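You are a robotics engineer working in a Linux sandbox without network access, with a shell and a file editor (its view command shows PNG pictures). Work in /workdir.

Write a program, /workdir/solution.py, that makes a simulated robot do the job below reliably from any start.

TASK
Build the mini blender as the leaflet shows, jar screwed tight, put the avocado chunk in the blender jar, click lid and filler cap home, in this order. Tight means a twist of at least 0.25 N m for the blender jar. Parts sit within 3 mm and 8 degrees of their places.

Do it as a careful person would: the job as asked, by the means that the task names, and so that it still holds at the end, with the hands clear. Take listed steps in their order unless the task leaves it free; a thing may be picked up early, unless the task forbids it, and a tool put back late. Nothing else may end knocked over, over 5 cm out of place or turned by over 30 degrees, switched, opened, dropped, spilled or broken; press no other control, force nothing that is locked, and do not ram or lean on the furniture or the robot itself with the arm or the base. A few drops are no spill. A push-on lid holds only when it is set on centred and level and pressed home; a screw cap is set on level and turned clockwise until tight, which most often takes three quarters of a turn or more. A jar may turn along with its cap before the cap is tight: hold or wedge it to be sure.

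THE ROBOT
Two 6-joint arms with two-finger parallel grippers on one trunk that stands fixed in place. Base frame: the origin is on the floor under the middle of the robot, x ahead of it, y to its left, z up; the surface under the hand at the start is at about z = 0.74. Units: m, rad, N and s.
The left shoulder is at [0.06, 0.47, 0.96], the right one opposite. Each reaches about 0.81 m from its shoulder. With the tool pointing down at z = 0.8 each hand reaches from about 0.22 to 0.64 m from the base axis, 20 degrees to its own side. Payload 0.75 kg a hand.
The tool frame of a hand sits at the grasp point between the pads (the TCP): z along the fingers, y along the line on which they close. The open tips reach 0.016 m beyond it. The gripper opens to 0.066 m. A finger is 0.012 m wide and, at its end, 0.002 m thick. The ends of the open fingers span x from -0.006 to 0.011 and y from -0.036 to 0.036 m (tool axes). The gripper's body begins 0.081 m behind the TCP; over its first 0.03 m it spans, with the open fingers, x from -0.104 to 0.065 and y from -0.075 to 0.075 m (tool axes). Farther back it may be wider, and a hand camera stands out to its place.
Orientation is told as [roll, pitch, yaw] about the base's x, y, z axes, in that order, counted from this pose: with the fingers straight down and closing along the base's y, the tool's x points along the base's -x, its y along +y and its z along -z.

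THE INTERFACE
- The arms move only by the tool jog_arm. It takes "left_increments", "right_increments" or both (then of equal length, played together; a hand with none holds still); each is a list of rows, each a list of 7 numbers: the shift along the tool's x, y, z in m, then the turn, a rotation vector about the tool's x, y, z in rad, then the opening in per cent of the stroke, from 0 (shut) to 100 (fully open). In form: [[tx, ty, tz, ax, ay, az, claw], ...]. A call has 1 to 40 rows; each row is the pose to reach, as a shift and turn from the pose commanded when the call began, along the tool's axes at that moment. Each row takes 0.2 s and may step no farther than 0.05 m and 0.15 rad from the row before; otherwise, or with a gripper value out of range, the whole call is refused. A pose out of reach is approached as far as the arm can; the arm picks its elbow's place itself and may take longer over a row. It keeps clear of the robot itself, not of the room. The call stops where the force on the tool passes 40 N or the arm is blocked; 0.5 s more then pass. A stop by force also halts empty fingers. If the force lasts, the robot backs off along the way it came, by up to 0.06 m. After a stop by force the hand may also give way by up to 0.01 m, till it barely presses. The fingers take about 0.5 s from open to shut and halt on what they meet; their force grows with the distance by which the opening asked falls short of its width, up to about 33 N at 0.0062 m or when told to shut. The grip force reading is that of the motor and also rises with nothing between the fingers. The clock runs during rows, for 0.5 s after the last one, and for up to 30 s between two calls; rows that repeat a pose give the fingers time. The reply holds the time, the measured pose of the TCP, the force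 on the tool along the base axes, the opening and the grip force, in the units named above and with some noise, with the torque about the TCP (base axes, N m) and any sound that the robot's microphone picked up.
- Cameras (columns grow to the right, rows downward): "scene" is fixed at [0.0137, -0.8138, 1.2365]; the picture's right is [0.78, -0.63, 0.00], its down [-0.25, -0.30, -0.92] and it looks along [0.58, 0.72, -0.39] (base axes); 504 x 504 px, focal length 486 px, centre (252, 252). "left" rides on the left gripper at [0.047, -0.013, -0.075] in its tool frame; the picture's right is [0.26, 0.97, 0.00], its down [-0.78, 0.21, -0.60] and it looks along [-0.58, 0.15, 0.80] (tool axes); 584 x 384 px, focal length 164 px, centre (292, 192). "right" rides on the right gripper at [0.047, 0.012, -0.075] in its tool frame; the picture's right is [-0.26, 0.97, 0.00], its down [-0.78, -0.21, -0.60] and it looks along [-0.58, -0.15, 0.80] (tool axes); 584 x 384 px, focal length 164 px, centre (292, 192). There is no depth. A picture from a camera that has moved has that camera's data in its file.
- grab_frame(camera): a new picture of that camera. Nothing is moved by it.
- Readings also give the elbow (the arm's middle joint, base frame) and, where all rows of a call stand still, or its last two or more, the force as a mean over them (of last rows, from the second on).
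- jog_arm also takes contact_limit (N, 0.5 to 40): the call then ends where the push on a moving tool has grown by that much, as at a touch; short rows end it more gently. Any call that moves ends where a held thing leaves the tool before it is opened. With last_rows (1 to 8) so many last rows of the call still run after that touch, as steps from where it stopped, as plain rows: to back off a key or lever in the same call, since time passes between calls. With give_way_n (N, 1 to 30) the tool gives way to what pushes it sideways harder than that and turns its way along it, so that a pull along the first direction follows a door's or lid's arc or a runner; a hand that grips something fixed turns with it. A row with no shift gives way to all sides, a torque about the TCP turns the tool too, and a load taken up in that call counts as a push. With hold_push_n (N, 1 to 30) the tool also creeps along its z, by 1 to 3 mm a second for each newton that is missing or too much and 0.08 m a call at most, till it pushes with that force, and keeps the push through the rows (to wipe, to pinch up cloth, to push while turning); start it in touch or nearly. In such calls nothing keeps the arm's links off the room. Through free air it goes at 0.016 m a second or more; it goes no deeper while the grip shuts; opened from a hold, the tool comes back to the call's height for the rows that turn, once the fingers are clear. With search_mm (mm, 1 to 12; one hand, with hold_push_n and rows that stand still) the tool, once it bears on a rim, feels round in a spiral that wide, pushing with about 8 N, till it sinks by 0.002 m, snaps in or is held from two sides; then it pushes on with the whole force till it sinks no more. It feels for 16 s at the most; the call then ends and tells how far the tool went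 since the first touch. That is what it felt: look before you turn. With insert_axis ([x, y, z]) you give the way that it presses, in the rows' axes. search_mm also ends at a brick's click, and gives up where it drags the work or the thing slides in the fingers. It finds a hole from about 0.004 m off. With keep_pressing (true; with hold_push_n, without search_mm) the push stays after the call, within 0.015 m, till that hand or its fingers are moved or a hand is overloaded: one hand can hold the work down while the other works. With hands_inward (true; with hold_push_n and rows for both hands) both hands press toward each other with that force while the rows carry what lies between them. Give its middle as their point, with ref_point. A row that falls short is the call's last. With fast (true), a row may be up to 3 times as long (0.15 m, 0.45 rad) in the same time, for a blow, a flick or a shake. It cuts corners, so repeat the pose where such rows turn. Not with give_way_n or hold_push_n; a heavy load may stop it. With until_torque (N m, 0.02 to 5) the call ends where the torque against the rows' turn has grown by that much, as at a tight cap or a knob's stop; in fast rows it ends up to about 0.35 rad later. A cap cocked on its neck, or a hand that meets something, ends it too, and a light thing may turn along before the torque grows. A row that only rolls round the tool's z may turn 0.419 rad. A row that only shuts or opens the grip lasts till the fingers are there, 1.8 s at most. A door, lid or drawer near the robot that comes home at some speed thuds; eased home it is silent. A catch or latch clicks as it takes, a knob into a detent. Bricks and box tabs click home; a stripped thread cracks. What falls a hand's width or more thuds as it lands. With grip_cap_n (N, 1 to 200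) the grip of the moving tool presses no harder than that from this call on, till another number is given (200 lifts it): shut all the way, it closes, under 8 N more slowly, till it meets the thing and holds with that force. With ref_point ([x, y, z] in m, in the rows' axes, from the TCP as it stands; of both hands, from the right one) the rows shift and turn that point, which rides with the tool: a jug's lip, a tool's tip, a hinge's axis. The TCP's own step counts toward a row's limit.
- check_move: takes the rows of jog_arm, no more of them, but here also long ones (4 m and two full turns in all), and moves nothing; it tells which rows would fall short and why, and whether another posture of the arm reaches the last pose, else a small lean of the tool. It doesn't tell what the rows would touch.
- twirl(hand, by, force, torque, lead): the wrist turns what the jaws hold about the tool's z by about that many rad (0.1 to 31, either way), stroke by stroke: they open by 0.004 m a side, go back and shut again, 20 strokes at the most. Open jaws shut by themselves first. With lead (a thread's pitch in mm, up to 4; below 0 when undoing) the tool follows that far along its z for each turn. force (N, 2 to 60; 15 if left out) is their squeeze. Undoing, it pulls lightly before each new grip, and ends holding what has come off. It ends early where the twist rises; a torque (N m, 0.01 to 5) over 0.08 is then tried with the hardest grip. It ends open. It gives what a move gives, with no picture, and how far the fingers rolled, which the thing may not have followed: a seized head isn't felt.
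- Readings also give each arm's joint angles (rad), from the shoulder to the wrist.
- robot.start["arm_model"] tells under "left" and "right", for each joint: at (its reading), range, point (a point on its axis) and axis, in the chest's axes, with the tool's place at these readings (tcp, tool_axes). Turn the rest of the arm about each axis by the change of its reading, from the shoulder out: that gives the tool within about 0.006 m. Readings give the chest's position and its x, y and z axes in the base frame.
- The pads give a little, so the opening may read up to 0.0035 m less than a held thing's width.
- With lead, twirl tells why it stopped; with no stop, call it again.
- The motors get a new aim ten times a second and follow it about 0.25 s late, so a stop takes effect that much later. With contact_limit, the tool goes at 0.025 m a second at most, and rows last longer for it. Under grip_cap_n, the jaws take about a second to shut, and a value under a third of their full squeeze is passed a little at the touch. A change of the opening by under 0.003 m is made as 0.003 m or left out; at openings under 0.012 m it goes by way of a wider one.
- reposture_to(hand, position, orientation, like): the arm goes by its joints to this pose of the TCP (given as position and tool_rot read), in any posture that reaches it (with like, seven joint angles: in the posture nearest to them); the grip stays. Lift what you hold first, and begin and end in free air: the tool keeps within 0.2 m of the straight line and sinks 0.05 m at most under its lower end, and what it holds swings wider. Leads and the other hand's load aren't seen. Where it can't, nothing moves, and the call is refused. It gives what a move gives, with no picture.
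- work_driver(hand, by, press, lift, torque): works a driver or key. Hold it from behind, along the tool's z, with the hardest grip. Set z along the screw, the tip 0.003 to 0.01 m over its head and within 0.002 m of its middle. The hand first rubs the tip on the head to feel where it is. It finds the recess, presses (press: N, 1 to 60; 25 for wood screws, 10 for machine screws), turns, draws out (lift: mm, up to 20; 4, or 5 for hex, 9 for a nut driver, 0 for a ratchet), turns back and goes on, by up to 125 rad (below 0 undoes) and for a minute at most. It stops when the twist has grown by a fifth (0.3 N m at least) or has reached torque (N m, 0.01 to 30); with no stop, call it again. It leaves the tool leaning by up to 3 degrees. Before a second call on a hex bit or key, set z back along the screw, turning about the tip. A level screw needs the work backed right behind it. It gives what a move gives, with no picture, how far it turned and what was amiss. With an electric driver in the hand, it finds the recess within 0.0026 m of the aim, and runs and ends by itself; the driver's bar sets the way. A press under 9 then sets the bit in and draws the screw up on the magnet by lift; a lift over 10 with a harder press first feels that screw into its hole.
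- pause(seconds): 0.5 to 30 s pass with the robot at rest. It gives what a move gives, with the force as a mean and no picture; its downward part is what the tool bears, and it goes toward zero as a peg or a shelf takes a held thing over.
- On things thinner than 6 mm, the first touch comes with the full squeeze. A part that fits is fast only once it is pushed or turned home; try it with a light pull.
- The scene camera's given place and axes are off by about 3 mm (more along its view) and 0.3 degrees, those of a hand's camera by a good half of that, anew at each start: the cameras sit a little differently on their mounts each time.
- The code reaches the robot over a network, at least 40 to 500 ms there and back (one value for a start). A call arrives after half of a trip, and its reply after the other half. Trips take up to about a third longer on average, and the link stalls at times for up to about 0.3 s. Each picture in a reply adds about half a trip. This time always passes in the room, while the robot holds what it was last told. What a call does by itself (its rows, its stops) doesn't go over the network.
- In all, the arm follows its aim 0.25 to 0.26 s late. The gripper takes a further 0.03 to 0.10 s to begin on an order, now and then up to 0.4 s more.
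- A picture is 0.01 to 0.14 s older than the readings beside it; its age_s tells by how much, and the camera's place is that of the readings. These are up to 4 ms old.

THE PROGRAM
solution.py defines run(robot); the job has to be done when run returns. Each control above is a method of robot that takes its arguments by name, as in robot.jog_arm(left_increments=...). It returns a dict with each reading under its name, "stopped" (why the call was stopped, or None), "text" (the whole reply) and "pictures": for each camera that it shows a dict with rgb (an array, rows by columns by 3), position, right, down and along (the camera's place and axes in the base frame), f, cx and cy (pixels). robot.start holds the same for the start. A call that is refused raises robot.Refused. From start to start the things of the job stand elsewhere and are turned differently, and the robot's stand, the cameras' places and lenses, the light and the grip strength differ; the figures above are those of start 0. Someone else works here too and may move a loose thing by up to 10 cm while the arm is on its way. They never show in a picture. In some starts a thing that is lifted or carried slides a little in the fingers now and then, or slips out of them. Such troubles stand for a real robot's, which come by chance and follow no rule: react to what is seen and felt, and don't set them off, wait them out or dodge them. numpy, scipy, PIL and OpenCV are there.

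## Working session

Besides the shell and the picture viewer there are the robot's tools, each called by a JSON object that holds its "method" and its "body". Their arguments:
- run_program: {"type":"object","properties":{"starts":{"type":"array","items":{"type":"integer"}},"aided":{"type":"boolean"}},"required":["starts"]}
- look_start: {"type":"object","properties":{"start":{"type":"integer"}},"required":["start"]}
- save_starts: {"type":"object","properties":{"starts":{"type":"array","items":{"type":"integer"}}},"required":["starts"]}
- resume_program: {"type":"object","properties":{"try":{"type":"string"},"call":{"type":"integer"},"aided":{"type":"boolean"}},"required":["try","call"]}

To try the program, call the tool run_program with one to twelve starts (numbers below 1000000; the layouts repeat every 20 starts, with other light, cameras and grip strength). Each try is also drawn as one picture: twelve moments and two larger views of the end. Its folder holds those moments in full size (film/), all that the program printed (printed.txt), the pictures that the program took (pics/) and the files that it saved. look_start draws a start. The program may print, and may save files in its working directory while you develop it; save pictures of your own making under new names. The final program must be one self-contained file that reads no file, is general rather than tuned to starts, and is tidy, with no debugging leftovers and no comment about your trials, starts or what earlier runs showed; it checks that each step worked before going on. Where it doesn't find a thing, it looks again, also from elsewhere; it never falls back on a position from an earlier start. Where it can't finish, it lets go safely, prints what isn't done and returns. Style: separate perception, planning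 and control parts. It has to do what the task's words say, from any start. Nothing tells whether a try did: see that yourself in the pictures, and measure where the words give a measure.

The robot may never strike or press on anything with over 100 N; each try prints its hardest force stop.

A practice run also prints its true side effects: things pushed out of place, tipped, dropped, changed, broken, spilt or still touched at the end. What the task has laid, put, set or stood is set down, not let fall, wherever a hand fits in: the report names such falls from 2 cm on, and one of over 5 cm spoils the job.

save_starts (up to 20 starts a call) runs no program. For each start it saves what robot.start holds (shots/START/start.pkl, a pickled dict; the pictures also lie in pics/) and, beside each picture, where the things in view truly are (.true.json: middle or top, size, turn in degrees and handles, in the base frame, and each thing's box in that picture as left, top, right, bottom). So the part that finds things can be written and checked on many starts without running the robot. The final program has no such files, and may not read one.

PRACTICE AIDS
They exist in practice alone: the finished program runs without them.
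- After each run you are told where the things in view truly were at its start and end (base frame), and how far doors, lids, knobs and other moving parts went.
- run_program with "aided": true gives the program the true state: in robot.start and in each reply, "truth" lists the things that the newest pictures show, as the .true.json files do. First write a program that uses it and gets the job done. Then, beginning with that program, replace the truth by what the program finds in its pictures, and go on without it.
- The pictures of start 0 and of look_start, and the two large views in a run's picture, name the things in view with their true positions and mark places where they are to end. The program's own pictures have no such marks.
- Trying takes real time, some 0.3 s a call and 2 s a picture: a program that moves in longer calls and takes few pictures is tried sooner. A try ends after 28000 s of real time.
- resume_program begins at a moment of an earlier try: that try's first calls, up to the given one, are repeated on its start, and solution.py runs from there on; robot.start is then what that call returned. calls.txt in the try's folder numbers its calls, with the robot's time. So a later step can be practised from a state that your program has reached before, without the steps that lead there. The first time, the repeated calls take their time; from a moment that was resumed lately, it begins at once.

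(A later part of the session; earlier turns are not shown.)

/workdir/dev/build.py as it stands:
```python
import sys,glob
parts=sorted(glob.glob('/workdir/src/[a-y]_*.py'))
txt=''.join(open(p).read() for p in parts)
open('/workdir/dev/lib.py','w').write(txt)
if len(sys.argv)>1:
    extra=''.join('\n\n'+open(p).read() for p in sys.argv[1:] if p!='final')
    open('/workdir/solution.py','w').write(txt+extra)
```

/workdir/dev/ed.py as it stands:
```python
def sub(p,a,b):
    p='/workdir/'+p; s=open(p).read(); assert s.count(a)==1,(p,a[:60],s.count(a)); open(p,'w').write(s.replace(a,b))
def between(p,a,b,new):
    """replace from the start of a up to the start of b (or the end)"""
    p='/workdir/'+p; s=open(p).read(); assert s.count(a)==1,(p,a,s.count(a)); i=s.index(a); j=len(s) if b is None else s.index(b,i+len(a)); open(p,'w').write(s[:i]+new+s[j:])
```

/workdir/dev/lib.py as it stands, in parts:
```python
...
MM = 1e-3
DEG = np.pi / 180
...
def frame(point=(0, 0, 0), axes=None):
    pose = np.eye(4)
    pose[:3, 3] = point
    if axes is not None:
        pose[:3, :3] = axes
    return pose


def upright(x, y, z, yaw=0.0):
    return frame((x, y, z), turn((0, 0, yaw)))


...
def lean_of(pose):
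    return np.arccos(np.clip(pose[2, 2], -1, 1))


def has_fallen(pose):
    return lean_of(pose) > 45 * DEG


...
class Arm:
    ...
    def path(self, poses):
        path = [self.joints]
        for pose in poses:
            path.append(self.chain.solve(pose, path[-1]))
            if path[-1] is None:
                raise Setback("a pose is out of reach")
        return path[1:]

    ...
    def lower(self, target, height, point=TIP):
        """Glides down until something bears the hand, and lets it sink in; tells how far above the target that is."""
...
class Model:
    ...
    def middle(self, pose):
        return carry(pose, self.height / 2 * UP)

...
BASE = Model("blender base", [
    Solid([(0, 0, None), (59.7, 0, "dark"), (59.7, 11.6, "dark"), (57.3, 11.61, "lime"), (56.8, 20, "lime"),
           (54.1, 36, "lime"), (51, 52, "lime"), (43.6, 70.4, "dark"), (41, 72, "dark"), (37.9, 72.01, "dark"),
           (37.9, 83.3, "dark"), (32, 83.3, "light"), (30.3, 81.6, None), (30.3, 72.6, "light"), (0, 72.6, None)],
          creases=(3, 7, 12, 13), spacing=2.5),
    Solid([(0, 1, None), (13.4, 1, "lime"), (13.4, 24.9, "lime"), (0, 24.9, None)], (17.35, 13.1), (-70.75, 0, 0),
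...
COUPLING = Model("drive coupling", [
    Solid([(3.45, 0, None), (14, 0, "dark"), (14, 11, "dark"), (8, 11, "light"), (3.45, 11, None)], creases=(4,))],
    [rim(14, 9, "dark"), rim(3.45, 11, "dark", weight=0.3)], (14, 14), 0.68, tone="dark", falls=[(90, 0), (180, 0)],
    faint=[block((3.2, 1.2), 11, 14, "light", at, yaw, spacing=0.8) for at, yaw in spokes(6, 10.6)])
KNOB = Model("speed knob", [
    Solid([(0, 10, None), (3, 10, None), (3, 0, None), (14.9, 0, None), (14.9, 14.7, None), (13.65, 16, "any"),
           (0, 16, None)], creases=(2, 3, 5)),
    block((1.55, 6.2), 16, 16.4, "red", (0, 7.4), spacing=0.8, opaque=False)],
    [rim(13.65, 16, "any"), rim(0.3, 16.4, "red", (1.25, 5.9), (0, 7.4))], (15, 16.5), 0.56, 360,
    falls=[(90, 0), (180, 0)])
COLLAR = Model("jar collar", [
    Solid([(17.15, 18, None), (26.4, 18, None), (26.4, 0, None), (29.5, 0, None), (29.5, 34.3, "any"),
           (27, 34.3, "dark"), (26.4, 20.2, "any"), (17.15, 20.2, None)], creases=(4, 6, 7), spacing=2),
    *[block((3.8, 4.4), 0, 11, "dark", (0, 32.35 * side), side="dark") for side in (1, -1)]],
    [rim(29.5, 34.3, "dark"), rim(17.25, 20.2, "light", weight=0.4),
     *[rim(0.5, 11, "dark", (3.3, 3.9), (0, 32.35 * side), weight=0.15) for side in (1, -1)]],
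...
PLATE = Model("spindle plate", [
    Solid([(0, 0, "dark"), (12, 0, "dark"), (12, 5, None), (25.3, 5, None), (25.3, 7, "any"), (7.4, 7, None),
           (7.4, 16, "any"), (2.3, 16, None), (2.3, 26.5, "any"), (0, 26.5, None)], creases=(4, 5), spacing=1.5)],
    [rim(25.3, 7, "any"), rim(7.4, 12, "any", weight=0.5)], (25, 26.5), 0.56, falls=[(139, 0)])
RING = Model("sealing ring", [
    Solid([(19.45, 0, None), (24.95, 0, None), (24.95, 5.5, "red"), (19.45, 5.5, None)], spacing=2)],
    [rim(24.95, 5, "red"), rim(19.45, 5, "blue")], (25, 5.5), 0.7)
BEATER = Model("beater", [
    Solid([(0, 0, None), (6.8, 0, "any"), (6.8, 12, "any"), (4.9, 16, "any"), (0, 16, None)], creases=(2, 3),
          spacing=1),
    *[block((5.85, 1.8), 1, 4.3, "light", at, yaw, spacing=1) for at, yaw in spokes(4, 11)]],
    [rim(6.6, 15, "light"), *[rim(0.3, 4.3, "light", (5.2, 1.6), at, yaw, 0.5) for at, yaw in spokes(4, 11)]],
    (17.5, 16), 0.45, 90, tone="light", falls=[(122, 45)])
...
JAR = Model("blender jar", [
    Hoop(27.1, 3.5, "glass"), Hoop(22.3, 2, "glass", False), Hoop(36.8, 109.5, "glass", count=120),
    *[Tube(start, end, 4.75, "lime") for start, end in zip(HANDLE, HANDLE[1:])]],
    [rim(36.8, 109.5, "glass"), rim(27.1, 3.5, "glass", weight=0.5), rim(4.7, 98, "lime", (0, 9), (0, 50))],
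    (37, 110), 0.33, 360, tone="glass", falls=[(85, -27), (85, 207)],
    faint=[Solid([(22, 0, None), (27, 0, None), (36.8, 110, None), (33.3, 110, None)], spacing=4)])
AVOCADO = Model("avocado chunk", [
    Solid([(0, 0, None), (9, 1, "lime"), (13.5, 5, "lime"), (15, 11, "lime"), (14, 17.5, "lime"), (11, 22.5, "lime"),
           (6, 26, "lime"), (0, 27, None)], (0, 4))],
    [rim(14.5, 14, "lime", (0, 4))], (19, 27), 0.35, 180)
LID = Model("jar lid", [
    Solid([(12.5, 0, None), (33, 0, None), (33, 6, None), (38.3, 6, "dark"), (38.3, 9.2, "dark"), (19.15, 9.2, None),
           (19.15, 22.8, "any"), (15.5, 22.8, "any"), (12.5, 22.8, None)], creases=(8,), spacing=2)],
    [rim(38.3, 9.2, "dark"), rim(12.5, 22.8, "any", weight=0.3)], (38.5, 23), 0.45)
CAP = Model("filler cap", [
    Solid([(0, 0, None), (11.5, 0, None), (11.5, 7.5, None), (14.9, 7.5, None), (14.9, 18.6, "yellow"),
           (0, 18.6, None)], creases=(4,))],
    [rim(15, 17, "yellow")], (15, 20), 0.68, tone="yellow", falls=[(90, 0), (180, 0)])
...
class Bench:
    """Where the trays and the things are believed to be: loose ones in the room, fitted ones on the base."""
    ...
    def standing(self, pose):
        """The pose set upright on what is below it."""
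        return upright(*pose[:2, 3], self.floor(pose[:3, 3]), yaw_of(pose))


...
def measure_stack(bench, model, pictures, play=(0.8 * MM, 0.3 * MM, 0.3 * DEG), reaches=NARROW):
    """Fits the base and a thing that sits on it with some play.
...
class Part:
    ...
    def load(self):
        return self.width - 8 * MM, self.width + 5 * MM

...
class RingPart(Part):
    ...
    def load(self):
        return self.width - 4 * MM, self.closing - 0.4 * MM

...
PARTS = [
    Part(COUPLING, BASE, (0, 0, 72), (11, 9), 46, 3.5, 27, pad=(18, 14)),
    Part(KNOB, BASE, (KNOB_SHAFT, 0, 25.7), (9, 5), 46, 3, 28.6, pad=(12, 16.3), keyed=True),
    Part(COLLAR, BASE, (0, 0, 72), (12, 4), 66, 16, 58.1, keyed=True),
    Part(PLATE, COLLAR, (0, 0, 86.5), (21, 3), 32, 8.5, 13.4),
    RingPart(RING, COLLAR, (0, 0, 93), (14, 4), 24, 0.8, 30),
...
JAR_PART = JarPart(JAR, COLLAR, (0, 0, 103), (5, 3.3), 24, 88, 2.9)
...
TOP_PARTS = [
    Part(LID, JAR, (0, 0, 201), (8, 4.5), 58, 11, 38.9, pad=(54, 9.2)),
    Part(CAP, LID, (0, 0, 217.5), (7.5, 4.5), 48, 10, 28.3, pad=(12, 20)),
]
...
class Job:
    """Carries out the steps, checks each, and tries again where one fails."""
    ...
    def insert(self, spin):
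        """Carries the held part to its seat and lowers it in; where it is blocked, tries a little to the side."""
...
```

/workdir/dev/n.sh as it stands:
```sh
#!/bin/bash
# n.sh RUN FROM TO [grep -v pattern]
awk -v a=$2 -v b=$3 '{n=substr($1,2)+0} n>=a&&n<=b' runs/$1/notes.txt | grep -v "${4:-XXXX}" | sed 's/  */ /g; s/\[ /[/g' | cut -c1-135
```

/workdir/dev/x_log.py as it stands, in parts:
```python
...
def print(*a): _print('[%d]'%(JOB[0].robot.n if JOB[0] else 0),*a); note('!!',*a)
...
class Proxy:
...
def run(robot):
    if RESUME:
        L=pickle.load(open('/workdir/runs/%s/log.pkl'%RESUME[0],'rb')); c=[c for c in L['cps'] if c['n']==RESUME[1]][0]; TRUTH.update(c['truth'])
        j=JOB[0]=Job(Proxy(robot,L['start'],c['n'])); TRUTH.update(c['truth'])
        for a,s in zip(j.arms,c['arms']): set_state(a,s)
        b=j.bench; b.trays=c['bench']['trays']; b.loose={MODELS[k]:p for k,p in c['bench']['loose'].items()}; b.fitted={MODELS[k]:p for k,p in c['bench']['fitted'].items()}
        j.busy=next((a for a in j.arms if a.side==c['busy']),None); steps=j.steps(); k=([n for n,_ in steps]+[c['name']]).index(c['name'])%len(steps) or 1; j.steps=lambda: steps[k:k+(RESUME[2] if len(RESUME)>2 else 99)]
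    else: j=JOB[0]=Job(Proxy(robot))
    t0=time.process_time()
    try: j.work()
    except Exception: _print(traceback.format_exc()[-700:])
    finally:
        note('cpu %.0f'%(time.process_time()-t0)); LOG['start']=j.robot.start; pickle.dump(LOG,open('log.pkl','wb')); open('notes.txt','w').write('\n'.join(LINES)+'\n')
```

```bash
cd /workdir && python3 - <<'EOF'
import sys; sys.path.insert(0,'dev')
from ed import *
sub('dev/x_log.py',"    else: j=JOB[0]=Job(Proxy(robot))\n","    else: j=JOB[0]=Job(Proxy(robot))\n    for h in HOOKS: h(j)\n")
EOF
cat > dev/r.py <<'EOF'
RESUME=('037_start12',360)
def _stand(j):
    for m,p in j.bench.loose.items():
        if has_fallen(p): j.bench.loose[m]=j.bench.standing(frame(m.middle(p)))
HOOKS.append(_stand)
EOF
python3 dev/build.py dev/x_log.py dev/r.py
```

```text
(no output)
```

{"method": "resume_program", "body": {"try": "037_start12", "call": 360, "aided": true}}

```text
start 12: the program ran to its end; ended at 2456 s after 958 calls; force stops 0; side effects: none; picture: runs/038_start12/film.png
truly, at the start (base frame, m): jar collar middle [0.4, 0.097, 0.762], turned -30.0 degrees; spindle plate middle [0.495, 0.202, 0.758], turned -70.0 degrees; sealing ring middle [0.487, 0.095, 0.748], turned -90.0 degrees; drive coupling middle [0.32, 0.087, 0.751], turned -90.0 degrees; speed knob middle [0.291, 0.164, 0.752], turned 153.0 degrees; blunt beater middle [0.387, 0.298, 0.748], turned 79.0 degrees; blender jar middle [0.468, -0.306, 0.799], turned -83.0 degrees; avocado chunk middle [0.324, -0.238, 0.757], turned 122.0 degrees; blender jar top [0.47, -0.321, 0.759], turned 97.0 degrees; jar lid middle [0.376, -0.338, 0.755], turned -83.0 degrees; filler cap middle [0.298, -0.358, 0.754], turned -83.0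 degrees; mini blender base middle [0.445, -0.078, 0.782], turned -90.0 degrees; blue drying tray middle [0.405, 0.147, 0.747], turned -90.0 degrees; yellow t-shirt middle [0.621, 0.183, 0.771], its own corners (two of the hem, then the upper outer ends) [[0.701, 0.187, 0.741], [0.629, 0.179, 0.741], [0.573, 0.281, 0.741], [0.677, 0.106, 0.741]], the middle of its top edge [0.538, 0.206, 0.746], 21% lying open; pink drying tray middle [0.39, -0.286, 0.746], turned -83.0 degrees
truly, at the end (base frame, m): jar collar middle [0.356, -0.041, 0.829], turned 86.0 degrees; spindle plate middle [0.357, -0.04, 0.84], turned 18.0 degrees; sealing ring middle [0.356, -0.041, 0.835], turned -115.0 degrees; speed knob middle [0.277, -0.036, 0.774], turned -93.0 degrees; blunt beater middle [0.357, -0.04, 0.853], turned -105.0 degrees; blender jar middle [0.369, -0.033, 0.893], turned -148.0 degrees; avocado chunk middle [0.358, -0.04, 0.874], turned 74.0 degrees; blender jar top [0.356, -0.041, 0.853], turned 32.0 degrees; jar lid middle [0.356, -0.041, 0.953], turned -56.0 degrees; filler cap middle [0.356, -0.041, 0.968], turned -61.0 degrees; pink drying tray middle [0.39, -0.286, 0.746], turned -83.0 degrees; hair towel middle [0.602, -0.561, 0.761], its own corners [[0.678, -0.485, 0.743], [0.61, -0.542, 0.743], [0.463, -0.507, 0.778], [0.566, -0.684, 0.746]], 28% lying open; blue drying tray middle [0.403, 0.149, 0.747], turned -90.0 degrees; brush cushion middle [0.483, -0.797, 0.746], turned -5.0 degrees
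[503] Fit the jar collar: something is in the fingers' way.
[1318] The job is done.
```

```bash
cd /workdir && dev/n.sh 038_start12 440 1100 "glide\|press\|cand\|stack\|entered\|heard" | head -120
```

```text
[441] ===== Fit the speed knob t=865
[441] plan left tilt 18 roll -120 room 8 [0.]
[444] see #7 speed knob 0.79 [0.9 0.3 -0. ] err [1.7 -3.1 1.4] 1 tilt 0/0
[493] ===== Fit the jar collar t=943
[493] plan left tilt 6 roll -10 room 12 [0.]
[497] see #12 jar collar 0.57 [0.7 -2.9 0.3] err [1.7 -1.9] tilt 0/180
[503] !! Fit the jar collar: something is in the fingers' way.
[505] FIND jar collar
[512] sift #15 jar collar L1/0.71 L179/0.58 L92/0.29 err [1.3 -1.4] tilt 1/180
[518] sift #18 jar collar L179/0.58 L179/0.58 L1/0.63 L0/0.63 err [1.7 -1.5] tilt 179/180
[518] setting left FallenPart t35>47 L179>97 [351.8 190.3 778.1]
[522] see #19 jar collar 0.52 [0.4 -1.2 -0.9] err [2.4 -3.6] tilt 178/180
[554] MOVED jar collar [0.337, 0.195, 0.775] -> [0.338, 0.191, 0.774] yaw -124.0 -127.0 tilt 90
[555] FIND jar collar
[562] sift #23 jar collar L91/0.73 L88/0.71 err [2.1 -1.4] tilt 91/90
[568] sift #26 jar collar L91/0.63 L91/0.63 L90/0.52 L91/0.53 err [1.9 -1.2] tilt 91/90
[568] setting left FallenPart t1>52 L91>38 [343.7 191.5 762.6]
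[572] see #27 jar collar 0.71 [0.6 -0.8 -0.7] err [2.6 -1.9] tilt 90/90
[604] MOVED jar collar [0.336, 0.195, 0.776] -> [0.343, 0.176, 0.762] yaw 177.0 162.0 tilt 0
[605] FIND jar collar
[614] sift #31 jar collar L0/0.72 L177/0.46 err [1.8 -2.2 -1.1] 0 tilt 0/0
[620] sift #34 jar collar L0/0.77 L0/0.77 L179/0.50 L179/0.48 err [2. -2.3 -0.9] 1 tilt 0/0
[620] plan left tilt 6 roll 60 room 12 [0.]
[623] see #35 jar collar 0.83 [0.3 0. 0.7] err [2.4 -2.3 -0.2] 0 tilt 0/0
[659] ===== Fit the spindle plate t=1306
[659] plan left tilt 6 roll 0 room 11 [345.]
[662] see #40 spindle plate 0.27 [-2. -0.6 0.1] err [-0.1 0.3] tilt 0/140
[662] FIND spindle plate
[674] sift #43 spindle plate L138/0.94 L135/0.30 err [2.9 -0.9] tilt 138/140
[683] sift #46 spindle plate L138/0.84 L138/0.84 err [3. -1.] tilt 138/140
[683] setting left FallenPart t29>47 L138>62 [350.9 166.5 764.5]
[687] see #47 spindle plate 0.67 [0.9 -0.5 -0.3] err [4.1 -1.5] tilt 139/140
[715] MOVED blunt beater [0.454, 0.199, 0.754] -> [0.458, 0.212, 0.754] yaw -18.0 -75.0 tilt 125
[718] MOVED spindle plate [0.354, 0.172, 0.77] -> [0.347, 0.162, 0.758] yaw 20.0 35.0 tilt 0
[719] FIND spindle plate
[729] sift #51 spindle plate L0/0.85 L145/0.40 L131/0.30 err [1.6 -2.2 1.4] tilt 0/0
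[735] sift #54 spindle plate L0/0.89 L0/0.88 L149/0.37 L150/0.35 err [1.7 -2.4 1.3] tilt 0/0
[735] plan left tilt 6 roll 0 room 11 [345.]
[738] see #55 spindle plate 0.93 [-0.1 -0.1 0.2] err [1.6 -2.5 1.5] tilt 0/0
[775] ===== Fit the sealing ring t=1530
[775] plan left tilt 6 roll 0 room 11 [345.]
[778] see #60 sealing ring 1.00 [0.3 3.2 0.5] err [3.1 -0.3 1. ] tilt 0/1
[814] ===== Fit the beater t=1582
[814] plan left tilt 6 roll 0 room 11 [330.]
[818] see #65 beater 0.20 [0.9 1.3 -0.1] err [-4.1 -13.7] tilt 0/126
[818] FIND beater
[826] sift #68 beater L124/0.71 L122/0.30 L120/0.26 L121/0.24 err [1.6 -0.7] tilt 124/126
[832] sift #71 beater L124/0.62 L124/0.60 L0/0.37 L0/0.32 err [1.7 -0.9] tilt 124/126
[832] setting left FallenPart t46>42 L124>36 [420.3 155.7 751.4]
[835] see #72 beater 0.42 [-0.4 -1.1 1.6] err [2. -1.5] tilt 130/126
[863] FIND beater
[872] sift #76 beater L0/0.74 L125/0.47 L122/0.40 L123/0.39 err [2.6 -0.7 1.3] 1 tilt 0/1
[878] sift #79 beater L0/0.74 L0/0.74 L131/0.46 L129/0.45 err [2.5 -0.6 1.9] 1 tilt 0/1
[878] plan left tilt 6 roll -0 room 11 [345.]
[881] see #80 beater 0.67 [0.1 -0.3 0.1] err [2.6 -1. 2.1] 0 tilt 0/1
[933] ===== Fit the blender jar t=1818
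[933] plan right tilt 5 roll 4 room 12 [45.]
[937] plan right tilt 5 roll 4 room 12 [45.]
[940] see #86 blender jar 0.82 [7.7 -9.4 -0. ] err [4.9 0.3 -0.1] 0 tilt 1/0
[940] plan right tilt 5 roll 5 room 12 [45.]
[944] see #87 blender jar 0.84 [-0.1 0.2 0.2] err [4.9 0.5 0. ] 0 tilt 1/0
[960] pinched #89 0.73 [-0.5 -3. 0.8 1.7 -0. 0.3] err [6.3 -2. 0.7] 1 tilt 1/1
[1009] ===== Screw the jar tight t=1926
[1092] twists 40 [0.24, 0.24, 0.21, 0.24, 0.38, 0.46, 0.47, 0.68] max early 0.24
[1092] ===== Put the avocado chunk in t=2057
[1092] plan right tilt 0 roll 70 room 11 []
[1097] see #98 avocado chunk 0.50 [1.5 -0.1 -0.1] err [5. -3.8 -1. ] -7 tilt 0/0
```

```bash
cd /workdir && grep "=====" runs/036_start14/notes.txt | tail -2; sed -i "s/^RESUME=.*/RESUME=('036_start14',395)/" dev/r.py && python3 dev/build.py dev/x_log.py dev/r.py; dev/n.sh 038_start12 1100 1400 "glide\|press\|cand\|stack\|entered\|heard" | head -40
```

```text
[393] ===== T beater t=779
[395] ===== Clear the hands t=782
[1128] MOVED avocado chunk [0.357, -0.038, 0.926] -> [0.358, -0.039, 0.874] yaw 74.0 74.0 tilt 0
[1133] green 0.98
[1133] ===== Fit the jar lid t=2124
[1133] plan right tilt 0 roll 0 room 12 [30.]
[1137] see #102 jar lid 0.95 [0.2 -0.3 0. ] err [5.8 -2. -0.3] tilt 0/0
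[1185] ===== Fit the filler cap t=2201
[1185] plan right tilt 3 roll 0 room 12 [30.]
[1189] see #107 filler cap 0.65 [-2. -0.6 -0.2] err [2.2 -2.5] tilt 0/90
[1189] FIND filler cap
[1199] sift #110 filler cap L90/0.74 L0/0.61 L0/0.61 L92/0.50 err [4.1 -1.9] tilt 90/90
[1207] sift #113 filler cap L89/0.74 L89/0.74 L0/0.63 L0/0.63 err [3.9 -1.8] tilt 89/90
[1207] setting right FallenPart t46>42 L89>1 [366.5 -286.9 744.7]
[1212] see #114 filler cap 0.98 [1.6 -0.3 0.4] err [5.5 -2.2] tilt 90/90
[1241] FIND filler cap
[1251] sift #118 filler cap L0/0.96 L0/0.95 L0/0.96 L179/0.57 err [4.9 -1.9 -1. ] tilt 0/0
[1257] sift #121 filler cap L0/0.85 L0/0.85 L0/0.86 L0/0.87 err [5.2 -2. -1.4] tilt 0/0
[1257] plan right tilt 3 roll 0 room 11 [30.]
[1260] see #122 filler cap 0.94 [-0.3 -0.4 0.4] err [4.9 -2.3 -1. ] tilt 0/0
[1316] ===== Clear the hands t=2449
[1318] !! The job is done.
[1318] cpu 175
```

{"method": "resume_program", "body": {"try": "036_start14", "call": 395, "aided": true}}

```text
start 14: the program ran to its end; ended at 2420 s after 943 calls; force stops 4, the hardest at 53 N; side effects: none; picture: runs/039_start14/film.png
truly, at the start (base frame, m): jar collar middle [0.45, 0.247, 0.762], turned -30.0 degrees; spindle plate middle [0.545, 0.352, 0.758], turned -70.0 degrees; sealing ring middle [0.537, 0.245, 0.748], turned -90.0 degrees; drive coupling middle [0.37, 0.237, 0.751], turned -90.0 degrees; speed knob middle [0.47, 0.342, 0.753], turned -171.0 degrees; blunt beater middle [0.351, 0.444, 0.748], turned -51.0 degrees; blender jar middle [0.529, -0.16, 0.799], turned -89.0 degrees; avocado chunk middle [0.393, -0.075, 0.757], turned 116.0 degrees; blender jar top [0.529, -0.175, 0.759], turned 91.0 degrees; jar lid middle [0.434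, -0.181, 0.755], turned -89.0 degrees; filler cap middle [0.354, -0.192, 0.754], turned -89.0 degrees; mini blender base middle [0.495, 0.072, 0.782], turned -90.0 degrees; blue drying tray middle [0.455, 0.297, 0.747], turned -90.0 degrees; pink drying tray middle [0.453, -0.131, 0.746], turned -89.0 degrees
truly, at the end (base frame, m): jar collar middle [0.368, 0.055, 0.829], turned -91.0 degrees; speed knob middle [0.289, 0.056, 0.774], turned -90.0 degrees; blunt beater middle [0.369, 0.055, 0.853], turned -110.0 degrees; blender jar middle [0.374, 0.041, 0.893], turned 113.0 degrees; avocado chunk middle [0.361, 0.048, 0.875], turned 94.0 degrees; blender jar top [0.368, 0.055, 0.853], turned -67.0 degrees; jar lid middle [0.368, 0.055, 0.953], turned -75.0 degrees; filler cap middle [0.368, 0.055, 0.968], turned -24.0 degrees; blue drying tray middle [0.457, 0.296, 0.747], turned -90.0 degrees; brush cushion middle [0.533, -0.647, 0.746], turned -5.0 degrees; hair towel middle [0.652, -0.411, 0.761], its own corners [[0.728, -0.335, 0.743], [0.66, -0.392, 0.743], [0.513, -0.357, 0.778], [0.616, -0.534, 0.746]], 28% lying open; yellow t-shirt middle [0.672, 0.333, 0.771], its own corners (two of the hem, then the upper outer ends) [[0.751, 0.337, 0.741], [0.679, 0.329, 0.741], [0.623, 0.431, 0.741], [0.727, 0.256, 0.741]], the middle of its top edge [0.59, 0.355, 0.746], 21% lying open; pink drying tray middle [0.461, -0.134, 0.746], turned -89.0 degrees; brush frame middle [0.673, -0.647, 0.744], turned 2.0 degrees
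[795] Fit the jar collar: it slipped out of the fingers.
[1338] The job is done.
```

```bash
cd /workdir && dev/n.sh 039_start14 390 1340 "glide\|press\|cand\|stack\|entered\|heard\|plan " | head -100
```

```text
[395] ===== Fit the drive coupling t=782
[395] place [368. 57.1 740.1] from [509.7 72.1 740.1]
[399] see #0 blender base 0.82 [0.7 0.4 0.1] err [2.8 -0.6 0.2] -0 tilt 0/0
[399] place [368. 57.5 740.2] from [510.4 72.5 740.2]
[422] haul err [-7.4 -1.3 -1.3]
[430] see #2 drive coupling 0.97 [1.9 -0.7 1. ] err [3.9 -1.7] tilt 0/180
[477] stopped: stopped in row 2 (left hand): the force on the tool passed its limit at 43 N (the readings are from after the stop); the
[479] stopped: stopped in row 4 (left hand): the force on the tool passed its limit at 47 N (the readings are from after the stop); the
[481] stopped: stopped in row 4 (left hand): the force on the tool passed its limit at 53 N (the readings are from after the stop); the
[488] ===== Fit the speed knob t=904
[494] see #8 speed knob 0.33 [3.1 3.2 0.2] err [0.1 -1.8] tilt 0/180
[494] FIND speed knob
[504] sift #11 speed knob L174/0.79 L105/0.48 L86/0.53 L94/0.51 err [2.5 -0.6] tilt 174/180
[513] sift #14 speed knob L174/0.87 L174/0.85 L88/0.36 err [2.4 -0.2] tilt 174/180
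[513] setting right FallenPart t40>42 L174>103 [467.6 -104.2 762.3]
[518] see #15 speed knob 0.81 [0.2 -0.2 -2.3] err [2.1 -0.8] tilt 178/180
[546] MOVED speed knob [0.483, -0.104, 0.76] -> [0.478, -0.103, 0.759] yaw -105.0 -97.0 tilt 88
[547] FIND speed knob
[559] sift #19 speed knob L87/0.71 L92/0.68 L75/0.56 L106/0.51 err [1.3 -0.6] tilt 87/88
[568] sift #22 speed knob L91/0.74 L91/0.74 L88/0.72 L88/0.72 err [0.5 -0.7] tilt 91/88
[568] setting right FallenPart t35>42 L91>14 [473.6 -105. 748.1]
[573] see #23 speed knob 0.54 [-0.5 -0.9 -1.4] err [0.1 -1.4] tilt 84/88
[603] MOVED speed knob [0.485, -0.104, 0.756] -> [0.484, -0.104, 0.752] yaw 50.0 49.0 tilt 180
[604] FIND speed knob
[616] sift #27 speed knob L174/0.85 L72/0.60 L108/0.56 L75/0.55 err [1.9 -0.9] tilt 174/180
[625] sift #30 speed knob L174/0.83 L174/0.83 L87/0.37 err [1.5 -0.2] tilt 174/180
[625] setting left FallenPart t43>27 L174>111 [405.7 344. 763.6]
[631] see #31 speed knob 0.83 [1.4 0.1 -2. ] err [2.2 -0.5] tilt 179/180
[645] MOVED blender jar [0.543, -0.16, 0.799] -> [0.538, -0.163, 0.799] yaw -91.0 -92.0 tilt 0
[645] MOVED avocado chunk [0.405, -0.075, 0.757] -> [0.401, -0.078, 0.757] yaw 115.0 115.0 tilt 0
[645] MOVED jar lid [0.444, -0.181, 0.755] -> [0.44, -0.184, 0.755] yaw -90.0 -89.0 tilt 0
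[660] MOVED speed knob [0.405, 0.346, 0.761] -> [0.415, 0.347, 0.759] yaw 74.0 70.0 tilt 86
[661] FIND speed knob
[670] sift #35 speed knob L85/0.75 L90/0.77 L94/0.62 L86/0.50 err [2. -0.7] tilt 85/86
[676] sift #38 speed knob L86/0.79 L86/0.69 L86/0.69 L91/0.70 err [2.1 -0.7] tilt 86/86
[676] setting left FallenPart t6>42 L86>38 [382.6 319. 753.6]
[679] see #39 speed knob 0.81 [0.1 0.2 0.2] err [2.2 -0.4] tilt 86/86
[706] MOVED speed knob [0.384, 0.323, 0.76] -> [0.388, 0.322, 0.752] yaw 60.0 66.0 tilt 0
[707] FIND speed knob
[716] sift #43 speed knob L0/0.95 L174/0.76 L93/0.43 L92/0.45 err [2.6 -1.1 0.9] -0 tilt 0/0
[722] sift #46 speed knob L0/0.99 L0/0.99 L175/0.69 L175/0.68 err [2.7 -1.2 0.9] -0 tilt 0/0
[725] see #47 speed knob 0.98 [0.2 0. -0.6] err [2.9 -1.2 0.3] -1 tilt 0/0
[775] ===== Fit the jar collar t=1524
[779] see #52 jar collar 0.85 [-0.4 0.4 -0.2] err [1.8 -1. -0.6] -0 tilt 1/0
[794] stopped: stopped in row 4 (left hand): the held thing left the tool; the commanded pose is now the measured one
[795] !! Fit the jar collar: it slipped out of the fingers.
[798] FIND jar collar
[805] sift #56 jar collar L0/0.88 L180/0.50 err [2.2 -1.5 -0.8] 0 tilt 0/0
[811] sift #59 jar collar L0/0.85 L0/0.86 L179/0.51 L179/0.51 err [2.2 -1.5 -1. ] 1 tilt 0/0
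[814] see #60 jar collar 0.88 [0.1 0.3 0.3] err [2.3 -1.2 -0.6] -0 tilt 0/0
[850] ===== Fit the spindle plate t=1660
[854] see #65 spindle plate 0.93 [-1.5 1.7 -0.9] err [1.8 -0.8 0.4] tilt 0/0
[892] ===== Fit the sealing ring t=1714
[895] see #70 sealing ring 1.00 [-0.4 0.5 -0.1] err [1.8 -0.7 0.1] tilt 0/0
[927] ===== Fit the beater t=1764
[931] see #75 beater 0.72 [-0.1 -0.2 -0.1] err [2.5 -0.8 0.3] -1 tilt 0/0
[980] ===== Fit the blender jar t=1834
[987] see #81 blender jar 0.77 [-3.6 -1.8 0.4] err [2.6 1. -0. ] -0 tilt 0/0
[1003] pinched #83 0.69 [1.3 -1.9 0.5 1.1 -0. -2.6] err [3. -0.7 1.3] 0 tilt 1/2
[1027] ===== Screw the jar tight t=1904
[1104] twists 34 [-0.03, 0.03, 0.03, 0.05, 0.08, 0.28, 0.4, 0.54] max early 0.06
[1104] ===== Put the avocado chunk in t=2025
[1111] see #89 avocado chunk 0.41 [-3.7 -3.8 -0.3] err [1.7 -1.6 -0.9] -11 tilt 0/0
[1138] MOVED avocado chunk [0.37, 0.059, 0.924] -> [0.368, 0.065, 0.875] yaw 81.0 86.0 tilt 31
[1143] green 0.88
[1143] ===== Fit the jar lid t=2090
[1147] see #93 jar lid 0.71 [-3.5 -3.8 0.3] err [1.8 -1.5 -0.2] tilt 0/0
[1173] MOVED avocado chunk [0.368, 0.065, 0.875] -> [0.361, 0.048, 0.875] yaw 85.0 93.0 tilt 44
[1196] ===== Fit the filler cap t=2162
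[1201] see #97 filler cap 0.56 [3.9 2.7 0.1] err [1.6 -0.4] tilt 0/90
[1201] FIND filler cap
[1214] sift #100 filler cap L92/0.69 L0/0.58 L0/0.59 L174/0.50 err [1.5 -0.9] tilt 92/90
[1225] sift #103 filler cap L91/0.75 L91/0.72 L0/0.59 L0/0.59 err [1.1 -0.8] tilt 91/90
[1225] setting left FallenPart t48>42 L91>1 [418.7 297. 744.7]
[1233] see #104 filler cap 0.99 [2.4 0.7 0.3] err [3.5 -0.2] tilt 90/90
[1263] FIND filler cap
[1272] sift #108 filler cap L0/1.00 L0/1.00 L176/0.45 L176/0.44 err [2.4 -0.7 0.9] tilt 0/0
[1278] sift #111 filler cap L0/0.97 L0/0.97 L0/0.97 L0/0.98 err [2.5 -1. 1.1] tilt 0/0
[1281] see #112 filler cap 0.97 [0.1 -0. 0. ] err [2.6 -1. 1.2] tilt 0/0
[1336] ===== Clear the hands t=2412
[1338] !! The job is done.
[1338] cpu 189
```

```bash
cd /workdir && dev/n.sh 039_start14 425 490 "XXX" | head -30; dev/n.sh 039_start14 625 662 | head -20; grep "=====\|!!" runs/034_start28/notes.txt | head; tail -3 runs/034_start28/calls.txt
```

```text
[426] stack #1 blender base 0.78 0.78 [2.5 0.6 0.7] on [0. 0. 0.] err [2.8 -0.3 0.7] 0 tilt 0/0
[426] plan left tilt 0 roll 0 room 11 [330.]
[430] see #2 drive coupling 0.97 [1.9 -0.7 1. ] err [3.9 -1.7] tilt 0/180
[438] glide [-1.5 1. -0.8] F1 w45.8
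[446] stack #4 blender base 0.77 0.77 [-0.7 0.3 -0.2] on [0. 0. 0.] err [2.1 -0.1 0.4] 0 tilt 0/0
[454] glide [0.4 -0.2 2.6] F9 w25.8
[457] press 10 z 75.9 F16
[458] press 15 z 75.5 F19
[459] press 20 z 75.2 F25
[460] press 25 z 75.1 F30
[462] entered True [0.4 0.1 0.3] err [1.6 -0.1] tilt 0/180
[472] glide [0.6 -0. 1.7] F10 w17.8
[474] press 20 z 86.1 F26
[475] press 26 z 86.0 F34
[476] press 31 z 85.9 F39
[477] stopped: stopped in row 2 (left hand): the force on the tool passed its limit at 43 N (the readings are from after the stop); the
[478] press 36 z 86.5 F-0
[479] stopped: stopped in row 4 (left hand): the force on the tool passed its limit at 47 N (the readings are from after the stop); the
[480] press 44 z 86.5 F-1
[481] stopped: stopped in row 4 (left hand): the force on the tool passed its limit at 53 N (the readings are from after the stop); the
[482] press 52 z 86.4 F-1
[488] stack #7 drive coupling 0.76 0.54 [-0.1 -0.1 0.4] on [0.8 -0.4 73.2] err [1.8 -0.8] tilt 0/180
[488] ===== Fit the speed knob t=904
[488] plan right tilt 0 roll -60 room 11 [0.]
[625] cand #30 speed knob 0.30 0.17 0.16 err [-0.3 -1.2] tilt 0/180
[625] sift #30 speed knob L174/0.83 L174/0.83 L87/0.37 err [1.5 -0.2] tilt 174/180
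[625] setting left FallenPart t43>27 L174>111 [405.7 344. 763.6]
[631] see #31 speed knob 0.83 [1.4 0.1 -2. ] err [2.2 -0.5] tilt 179/180
[644] glide [1.9 -3. 1.3] F6 w45.8
[645] MOVED blender jar [0.543, -0.16, 0.799] -> [0.538, -0.163, 0.799] yaw -91.0 -92.0 tilt 0
[645] MOVED avocado chunk [0.405, -0.075, 0.757] -> [0.401, -0.078, 0.757] yaw 115.0 115.0 tilt 0
[645] MOVED jar lid [0.444, -0.181, 0.755] -> [0.44, -0.184, 0.755] yaw -90.0 -89.0 tilt 0
[657] glide [0. 0.2 2.6] F8 w28.8
[660] MOVED speed knob [0.405, 0.346, 0.761] -> [0.415, 0.347, 0.759] yaw 74.0 70.0 tilt 86
[661] FIND speed knob
[0] ===== Look over the table t=0
[174] !! Look over the table: the blender jar is not to be found.
[355] !! Look over the table: the blender jar is not to be found.
[534] !! Look over the table: the blender jar is not to be found.
[536] ===== Clear the hands t=1850
[538] !! Not done: Look over the table; Fit the drive coupling; Fit the speed knob; Fit the jar collar; Fit the spindle plate; Fit the sealing ring; Fit the beater; Fit the blender jar; Screw the jar tight; Put the avocado chunk in; Fit the jar lid; Fit the filler cap.
536 1849.8 s jog_arm
537 1851.5 s jog_arm
538 1858.2 s jog_arm
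```

```bash
cd /workdir && python3 - <<'EOF'
import glob,re,collections
C=collections.Counter()
for f in sorted(glob.glob('runs/0[23]*_start*/notes.txt')):
    cur=None; heard=[]; L=open(f).read().split('\n')
    for l in L+['[0] ===== end']:
        if '=====' in l:
            if cur and any(k in cur for k in('coupling','knob','beater','lid','cap')) and cur.startswith('Fit'):
                C[(cur,tuple(heard))]+=1
                if not heard: print(f,cur)
            cur=re.sub(r' t=.*','',l.split('===== ')[1]); heard=[]
        elif 'heard' in l.lower(): heard.append(re.sub(r'[\d.]+','',l.split('] ',1)[1])[:50])
for k,v in sorted(C.items()): print(v,k)
EOF
```

```text
runs/025_start1/notes.txt Fit the drive coupling
runs/025_start2/notes.txt Fit the drive coupling
runs/025_start4/notes.txt Fit the drive coupling
runs/027_start9/notes.txt Fit the beater
runs/028_start4/notes.txt Fit the jar lid
runs/033_start28/notes.txt Fit the speed knob
runs/035_start14/notes.txt Fit the drive coupling
runs/036_start14/notes.txt Fit the drive coupling
runs/037_start12/notes.txt Fit the drive coupling
runs/039_start14/notes.txt Fit the drive coupling
1 ('Fit the beater', ())
22 ('Fit the beater', ('heard: snap',))
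1 ('Fit the beater', ('heard: thud, thud',))
7 ('Fit the drive coupling', ())
28 ('Fit the drive coupling', ('heard: snap',))
17 ('Fit the filler cap', ('heard: snap',))
1 ('Fit the jar lid', ())
17 ('Fit the jar lid', ('heard: snap',))
1 ('Fit the speed knob', ())
28 ('Fit the speed knob', ('heard: snap',))
```

```bash
cd /workdir && grep -H "slipped out\|held thing left" runs/*/notes.txt runs/*/printed.txt | grep -v printed | cut -c1-150
```

```text
runs/024_start0/notes.txt:[174] stopped: stopped in row 9 (left hand): the held thing left the tool; the commanded pose is now the measured one
runs/024_start0/notes.txt:[175] !! Fit the jar collar: it slipped out of the fingers.
runs/024_start0/notes.txt:[436] !! Fit the spindle plate: it slipped out of the fingers.
runs/027_start1/notes.txt:[473] !! Fit the blender jar: it slipped out of the fingers.
runs/027_start6/notes.txt:[202] stopped: stopped in row 5 (left hand): the held thing left the tool; the commanded pose is now the measured one
runs/027_start6/notes.txt:[203] !! Fit the spindle plate: it slipped out of the fingers.
runs/027_start6/notes.txt:[363] stopped: stopped in row 19 (left hand): the held thing left the tool; the commanded pose is now the measured one
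runs/027_start6/notes.txt:[364] !! Setting down the beater: it slipped out of the fingers.
runs/028_start18/notes.txt:[192] stopped: stopped in row 10 (left hand): the held thing left the tool; the commanded pose is now the measured one
runs/028_start18/notes.txt:[193] !! Fit the jar collar: it slipped out of the fingers.
runs/028_start2/notes.txt:[258] !! Fit the sealing ring: it slipped out of the fingers.
runs/028_start7/notes.txt:[486] stopped: stopped in row 3 (right hand): the held thing left the tool; the commanded pose is now the measured one
runs/028_start7/notes.txt:[487] !! Fit the blender jar: it slipped out of the fingers.
runs/033_start28/notes.txt:[138] !! Fit the speed knob: it slipped out of the fingers.
runs/034_start15/notes.txt:[485] stopped: stopped in row 6 (right hand): the held thing left the tool; the commanded pose is now the measured one
runs/034_start15/notes.txt:[486] !! Put the avocado chunk in: it slipped out of the fingers.
runs/039_start14/notes.txt:[794] stopped: stopped in row 4 (left hand): the held thing left the tool; the commanded pose is now the measured one
runs/039_start14/notes.txt:[795] !! Fit the jar collar: it slipped out of the fingers.
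```

```bash
cd /workdir && python3 - <<'EOF'
import pickle,numpy as np,re,glob
ev=[('024_start0',174),('027_start6',202),('027_start6',363),('028_start18',192),('028_start7',486),('034_start15',485),('039_start14',794)]
for run,n in ev:
    try: L=pickle.load(open('runs/%s/log.pkl'%run,'rb'))
    except Exception as e: print(run,'no log'); continue
    cs={c[0]:c for c in L['calls']}
    print(run,n)
    for k in range(n-3,n+1):
        c=cs[k]; r=c[4]; side='left' if 'left_increments' in c[3] else 'right' if 'right_increments' in c[3] else None
        if side: print('   ',k,c[1],len(c[3][side+'_increments']),np.round(r[side+'_position'],3),r[side+'_gripper_width'],r['time_s'])
    del L
EOF
du -sh runs; df -h /workdir | tail -1
```

```text
024_start0 174
    172 collar 6 [0.452 0.147 0.805] 0.0574 328.1
    173 collar 6 [0.452 0.147 0.878] 0.0574 330.0
    174 collar 14 [0.401 0.032 0.879] 0.0 332.9
027_start6 202
    199 plate 3 [0.498 0.403 0.771] 0.0136 362.4
    201 plate 6 [0.496 0.403 0.8  ] 0.0136 364.7
    202 plate 7 [0.496 0.402 0.879] 0.0 366.4
027_start6 363
    360 beater 4 [0.364 0.108 0.877] 0.0124 585.7
    361 beater 3 [0.364 0.108 0.877] 0.0124 587.0
    362 beater 3 [0.364 0.109 0.897] 0.0124 588.3
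    363 beater 21 [0.29  0.494 0.896] 0.0 592.8
028_start18 192
    190 collar 6 [0.505 0.243 0.805] 0.0572 343.7
    191 collar 6 [0.506 0.243 0.875] 0.0572 345.6
    192 collar 15 [0.444 0.096 0.878] 0.0 348.6
028_start7 486
    483 jar? 17 [ 0.388 -0.058  0.986] 0.0016 755.1
    484 jar? 4 [ 0.388 -0.058  0.972] 0.0016 756.6
    486 jar? 3 [ 0.382 -0.064  0.965] 0.0 759.1
034_start15 485
    482 Put 2 [ 0.377 -0.166  0.767] 0.0518 814.6
    483 Put 6 [ 0.378 -0.166  0.766] 0.0288 818.1
    485 Put 6 [ 0.378 -0.166  0.796] 0.019 820.5
039_start14 794
    791 collar 3 [0.453 0.243 0.774] 0.0575 1549.0
    793 collar 6 [0.453 0.243 0.804] 0.0575 1551.1
    794 collar 4 [0.453 0.243 0.827] 0.0 1552.6
3.7G	runs
/dev/vda        252G  5.2G   77G   7% /
```

```bash
cd /workdir && cat dev/ed.py; sed -n 1,60p dev/logs.py; ls dev runs | tr '\n' ' '
```

```text
def sub(p,a,b):
    p='/workdir/'+p; s=open(p).read(); assert s.count(a)==1,(p,a[:60],s.count(a)); open(p,'w').write(s.replace(a,b))
def between(p,a,b,new):
    """replace from the start of a up to the start of b (or the end)"""
    p='/workdir/'+p; s=open(p).read(); assert s.count(a)==1,(p,a,s.count(a)); i=s.index(a); j=len(s) if b is None else s.index(b,i+len(a)); open(p,'w').write(s[:i]+new+s[j:])
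import sys; sys.path.insert(0,'/workdir/dev')
from lib import *; from viz import *
import pickle,glob,copy
np.set_printoptions(precision=1,suppress=True,linewidth=220)
class R: pass
def rundir(r):
    r=str(r); return sorted(glob.glob('/workdir/runs/'+(r if '_' in r else r.zfill(3)+'_*')))[0]
def load(run):
    L=pickle.load(open(rundir(run)+'/log.pkl','rb')); r=R(); r.start=L['start']; A={h:Arm(r,h) for h in('left','right')}; pics=[]
    for i,e in enumerate(L['pics']):
        a=copy.copy(A[e['side']]); s=e['arm']; a.chain=copy.copy(a.chain); a.chain.__dict__.update(s['chain']); a.mount=s['mount']; a._read(s['reply'])
        p=Picture(e['data'],a); p.tag=e['tag']; p.n=e['n']; p.truth=e['truth']; p.index=i; p.raw=e['data']['rgb']; pics.append(p)
    return L,pics
def crop(p,box=(172,92,412,292),size=480,gamma=0.6):
    im=(255*(p.raw/255.)**gamma).astype(np.uint8)[box[1]:box[3],box[0]:box[2]]; k=size/im.shape[1]
    return cv2.resize(im,None,fx=k,fy=k,interpolation=cv2.INTER_CUBIC)
if __name__=='__main__':
    L,pics=load(sys.argv[1])
    if len(sys.argv)==2: print([(p.index,p.n,p.tag) for p in pics if p.tag!='survey'])
    else:
        idx=[int(i) for i in sys.argv[2].split(',')]; box=eval(sys.argv[3]) if len(sys.argv)>3 else (172,112,412,322)
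        tile([crop(pics[i],box,500 if len(idx)>4 else 700) for i in idx],cols=3 if len(idx)>4 else 2,labels=['%d %s'%(pics[i].index,pics[i].tag) for i in idx])
dev: build.py c.py cal010.pkl cal010b.pkl calls.py ed.py explib.py f1.py f10.py f2.py f3.py f4.py f5.py f6.py f7.py f8.py f9.py fitkp.py gfit.py globfit.py ikfit.py j.py kin.py lib.py logs.py mont.py n.sh pc2.py plan_check.py r.py sv.py trayfit.py viz.py w1.py x1.py x2.py x3.py x4.py x5.py x6.py x7.py x8.py x9.py x_aid.py x_common.py x_log.py x_mech.py zoom.py  runs: 002_start8 003_start0 004_start0 005_start2 006_start0 007_start0 007_start17 007_start20 007_start5 008_start0 009_start0 009_start14 010_start0 010_start14 010_start5 011_start5 012_start5 013_start0 014_start0 015_start0 016_start0 017_start0 018_start0 019_start0 020_start0 021_start0 022_start0 023_start0 024_start0 025_start1 025_start2 025_start3 025_start4 026_start4 027_start1 027_start2 027_start4 027_start6 027_start7 027_start9 028_start10 028_start18 028_start2 028_start4 028_start7 028_start9 029_start2 030_start2 031_start2 032_start18 032_start2 032_start4 032_start7 033_start21 033_start23 033_start25 033_start28 033_start31 033_start33 034_start12 034_start14 034_start15 034_start28 035_start14 036_start14 037_start12 038_start12 039_start14 
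```

```bash
cd /workdir && cat > dev/f11.py <<'EOF'
# present / absent statistics of inspect
from logs import *
import re
MODELS={m.name:m for m in [BASE,COUPLING,KNOB,COLLAR,PLATE,RING,BEATER,JAR,AVOCADO,LID,CAP]}
ALL={p.model.name:p for p in PARTS+[JAR_PART]+TOP_PARTS}; ORDER=list(ALL)
def bench_of(e):
    s=e['bench']; b=Bench(s['trays']); b.loose={MODELS[k]:v for k,v in s['loose'].items()}; b.fitted={MODELS[k]:v for k,v in s['fitted'].items()}; return b
out={}
for run in sys.argv[1:]:
    L,pics=load(run)
    for p,e in zip(pics,L['pics']):
        b=bench_of(e)
        if e['hold'] or not b.fitted or p.width<0.063: continue
        last=list(b.fitted)[-1]
        if not p.tag or last.name.split()[-1]!=p.tag: continue
        for present in (1,0):
            name=last.name if present else (ORDER+[None])[ORDER.index(last.name)+1]
            if name is None: continue
            part=ALL[name]; b=bench_of(e)
            if not present: b.fitted[part.model]=upright(*part.seat)
            base,pose,_,s=measure_stack(b,part.model,[p],(1.5*MM,MM,2*DEG))
            out.setdefault((name,present),[]).append('%.2f/%.1f/%.0f'%(s,1000*np.linalg.norm(pose[:2,3]-part.seat[:2]),lean_of(pose)/DEG))
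for n in ORDER:
    for k in (1,0): print(n,k,' '.join(sorted(out.get((n,k),[]))))
EOF
cd dev && python3 f11.py 032_start18 032_start2 032_start4 032_start7 033_start21 033_start23 033_start25 033_start31 033_start33 034_start12 034_start14 034_start15 038_start12
```

```text
drive coupling 1 0.31/0.3/0 0.34/0.4/1 0.35/0.3/0 0.40/0.5/1 0.43/0.2/0 0.43/0.2/1 0.44/0.3/1 0.46/0.4/1 0.51/0.5/1 0.52/0.2/1 0.60/0.4/1 0.67/0.5/1 0.74/0.2/1
drive coupling 0 
speed knob 1 0.82/0.5/2 0.90/0.2/0 0.90/0.6/1 0.95/0.5/0 0.97/0.5/1 0.98/0.5/1 0.98/0.6/1 0.99/0.2/1 1.00/0.1/1 1.00/0.3/1 1.00/0.4/1 1.00/0.4/1 1.00/0.5/1
speed knob 0 0.00/0.0/0 0.00/0.0/0 0.00/0.0/0 0.00/0.1/0 0.01/0.2/0 0.01/0.3/0 0.01/0.3/0 0.03/0.2/0 0.03/0.3/0 0.07/2.0/1 0.07/2.4/1 0.08/2.4/1 0.10/2.1/1
jar collar 1 0.71/0.8/1 0.72/0.5/1 0.80/0.6/1 0.80/0.9/2 0.84/0.3/2 0.85/0.2/2 0.86/0.3/2 0.87/0.6/3 0.87/0.7/2 0.88/0.4/2 0.90/0.6/2 0.90/0.7/3
jar collar 0 0.10/0.6/0 0.22/0.9/2 0.22/1.0/3 0.22/1.1/2 0.24/0.9/2 0.24/1.1/2 0.26/1.0/2 0.26/1.0/2 0.28/0.2/1 0.28/1.2/1 0.29/0.8/1 0.30/0.3/1 0.32/1.0/0
spindle plate 1 0.76/0.3/1 0.78/0.8/2 0.79/0.5/1 0.80/0.5/1 0.81/1.2/1 0.82/0.3/0 0.85/0.0/3 0.86/0.8/0 0.86/1.5/1 0.87/0.3/3 0.88/0.3/3 0.88/0.5/2 0.90/0.9/1
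spindle plate 0 0.57/1.0/1 0.65/0.3/1 0.65/0.3/2 0.66/0.3/2 0.67/0.0/2 0.69/0.8/2 0.71/0.8/1 0.77/0.3/1 0.77/0.6/1 0.81/0.1/1 0.81/0.5/2 0.82/0.2/1
sealing ring 1 0.92/1.7/2 0.94/0.2/2 0.95/0.6/2 0.95/0.8/2 0.95/1.3/1 0.96/0.9/2 0.97/0.4/1 0.99/0.7/2 1.00/0.3/2 1.00/1.0/2 1.00/1.1/2 1.00/1.1/2 1.00/1.9/1
sealing ring 0 0.00/0.0/0 0.00/0.0/0 0.00/0.0/0 0.00/0.0/0 0.00/0.0/0 0.00/0.0/0 0.00/0.0/0 0.00/0.0/0 0.00/0.0/0 0.00/0.1/0 0.00/0.2/0 0.02/0.1/0 0.08/0.9/0
beater 1 0.58/0.6/1 0.58/0.7/2 0.60/1.6/0 0.61/0.6/0 0.61/0.6/1 0.62/0.8/2 0.62/2.1/0 0.63/1.5/0 0.65/1.3/1 0.66/0.5/0 0.66/0.7/1 0.67/0.6/1 0.69/0.9/1
beater 0 0.23/0.8/0 0.25/0.4/1 0.27/0.3/0 0.27/0.7/1 0.28/0.3/1 0.30/0.1/1 0.30/0.5/1 0.31/0.6/1 0.32/0.1/0 0.33/0.2/0 0.33/1.0/1 0.38/0.2/0 0.45/0.5/1
blender jar 1 0.41/0.2/1 0.41/0.2/2 0.42/1.0/2 0.46/0.1/1 0.47/0.9/0 0.47/1.0/0 0.49/0.7/1 0.50/1.2/1 0.52/0.1/1 0.52/0.4/0 0.52/2.1/1 0.54/0.6/0 0.61/0.8/1
blender jar 0 0.09/1.0/0 0.13/1.3/1 0.14/1.7/2 0.15/0.4/1 0.15/0.6/1 0.16/0.3/3 0.17/0.1/2 0.17/1.6/1 0.18/1.5/2 0.18/2.0/1 0.19/2.7/2 0.20/1.7/1 0.23/1.5/1
jar lid 1 0.73/2.3/0 0.74/1.0/0 0.78/0.1/0 0.82/0.2/0 0.83/0.4/0 0.83/0.7/1 0.84/0.2/0 0.84/0.5/0 0.85/1.1/0 0.88/0.5/0 0.88/1.6/0 0.89/0.9/1
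jar lid 0 0.12/0.5/1 0.13/1.0/1 0.16/0.6/2 0.16/1.8/2 0.22/1.5/2 0.25/1.3/2 0.25/1.8/1 0.26/1.0/1 0.26/1.8/3 0.27/2.4/2 0.29/0.9/2 0.30/1.8/3 0.37/1.1/1
filler cap 1 0.74/0.6/1 0.78/0.1/1 0.79/0.5/1 0.80/0.7/2 0.80/1.1/0 0.84/0.8/0 0.84/1.0/0 0.87/0.9/1 0.91/1.0/1 0.92/0.8/0 0.95/0.2/1 0.95/0.2/1 0.96/0.8/0
filler cap 0 0.07/0.6/0 0.08/0.3/0 0.08/0.3/0 0.09/0.3/0 0.12/1.4/0 0.13/1.0/1 0.14/0.1/0 0.14/0.5/0 0.14/1.2/1 0.15/0.4/0 0.18/1.7/0 0.21/1.7/1
```

```bash
cd /workdir && grep "stack #.* \(jar collar\|spindle plate\)" runs/034_start12/notes.txt | cut -c1-60; cd dev; python3 - <<'EOF'
from logs import *
L,pics=load('034_start12')
print([(p.index,p.tag,round(p.width,3)) for p in pics if p.tag in('collar','plate')])
EOF
```

```text
[214] stack #32 jar collar 0.80 0.86 [-0.2  0.3 -0. ] on [-0
[235] stack #35 jar collar 0.69 0.56 [0.1 0.1 0.3] on [ 0.3 
[255] stack #37 spindle plate 0.67 0.86 [ 0.2 -0.3 -0.5] on 
[273] stack #40 jar collar 0.67 0.57 [0.1 0.  0.5] on [ 0.3 
[313] stack #45 spindle plate 0.68 0.68 [-0.1 -0.1  0.3] on 
[349] stack #48 jar collar 0.69 0.54 [-0.6 -0.9 -1.7] on [ 0
[374] stack #52 jar collar 0.62 0.48 [-0.4  0.2 -0.4] on [ 0
[(28, 'collar', 0.066), (29, 'collar', 0.057), (30, 'collar', 0.057), (31, 'collar', 0.057), (32, 'collar', 0.066), (33, 'plate', 0.066), (34, 'plate', 0.013), (35, 'plate', 0.013), (36, 'plate', 0.013), (37, 'plate', 0.066)]
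```

```bash
cd /workdir && python3 dev/logs.py 034_start12 32,37 "(192,132,392,292)"
```

```text
(no output)
```

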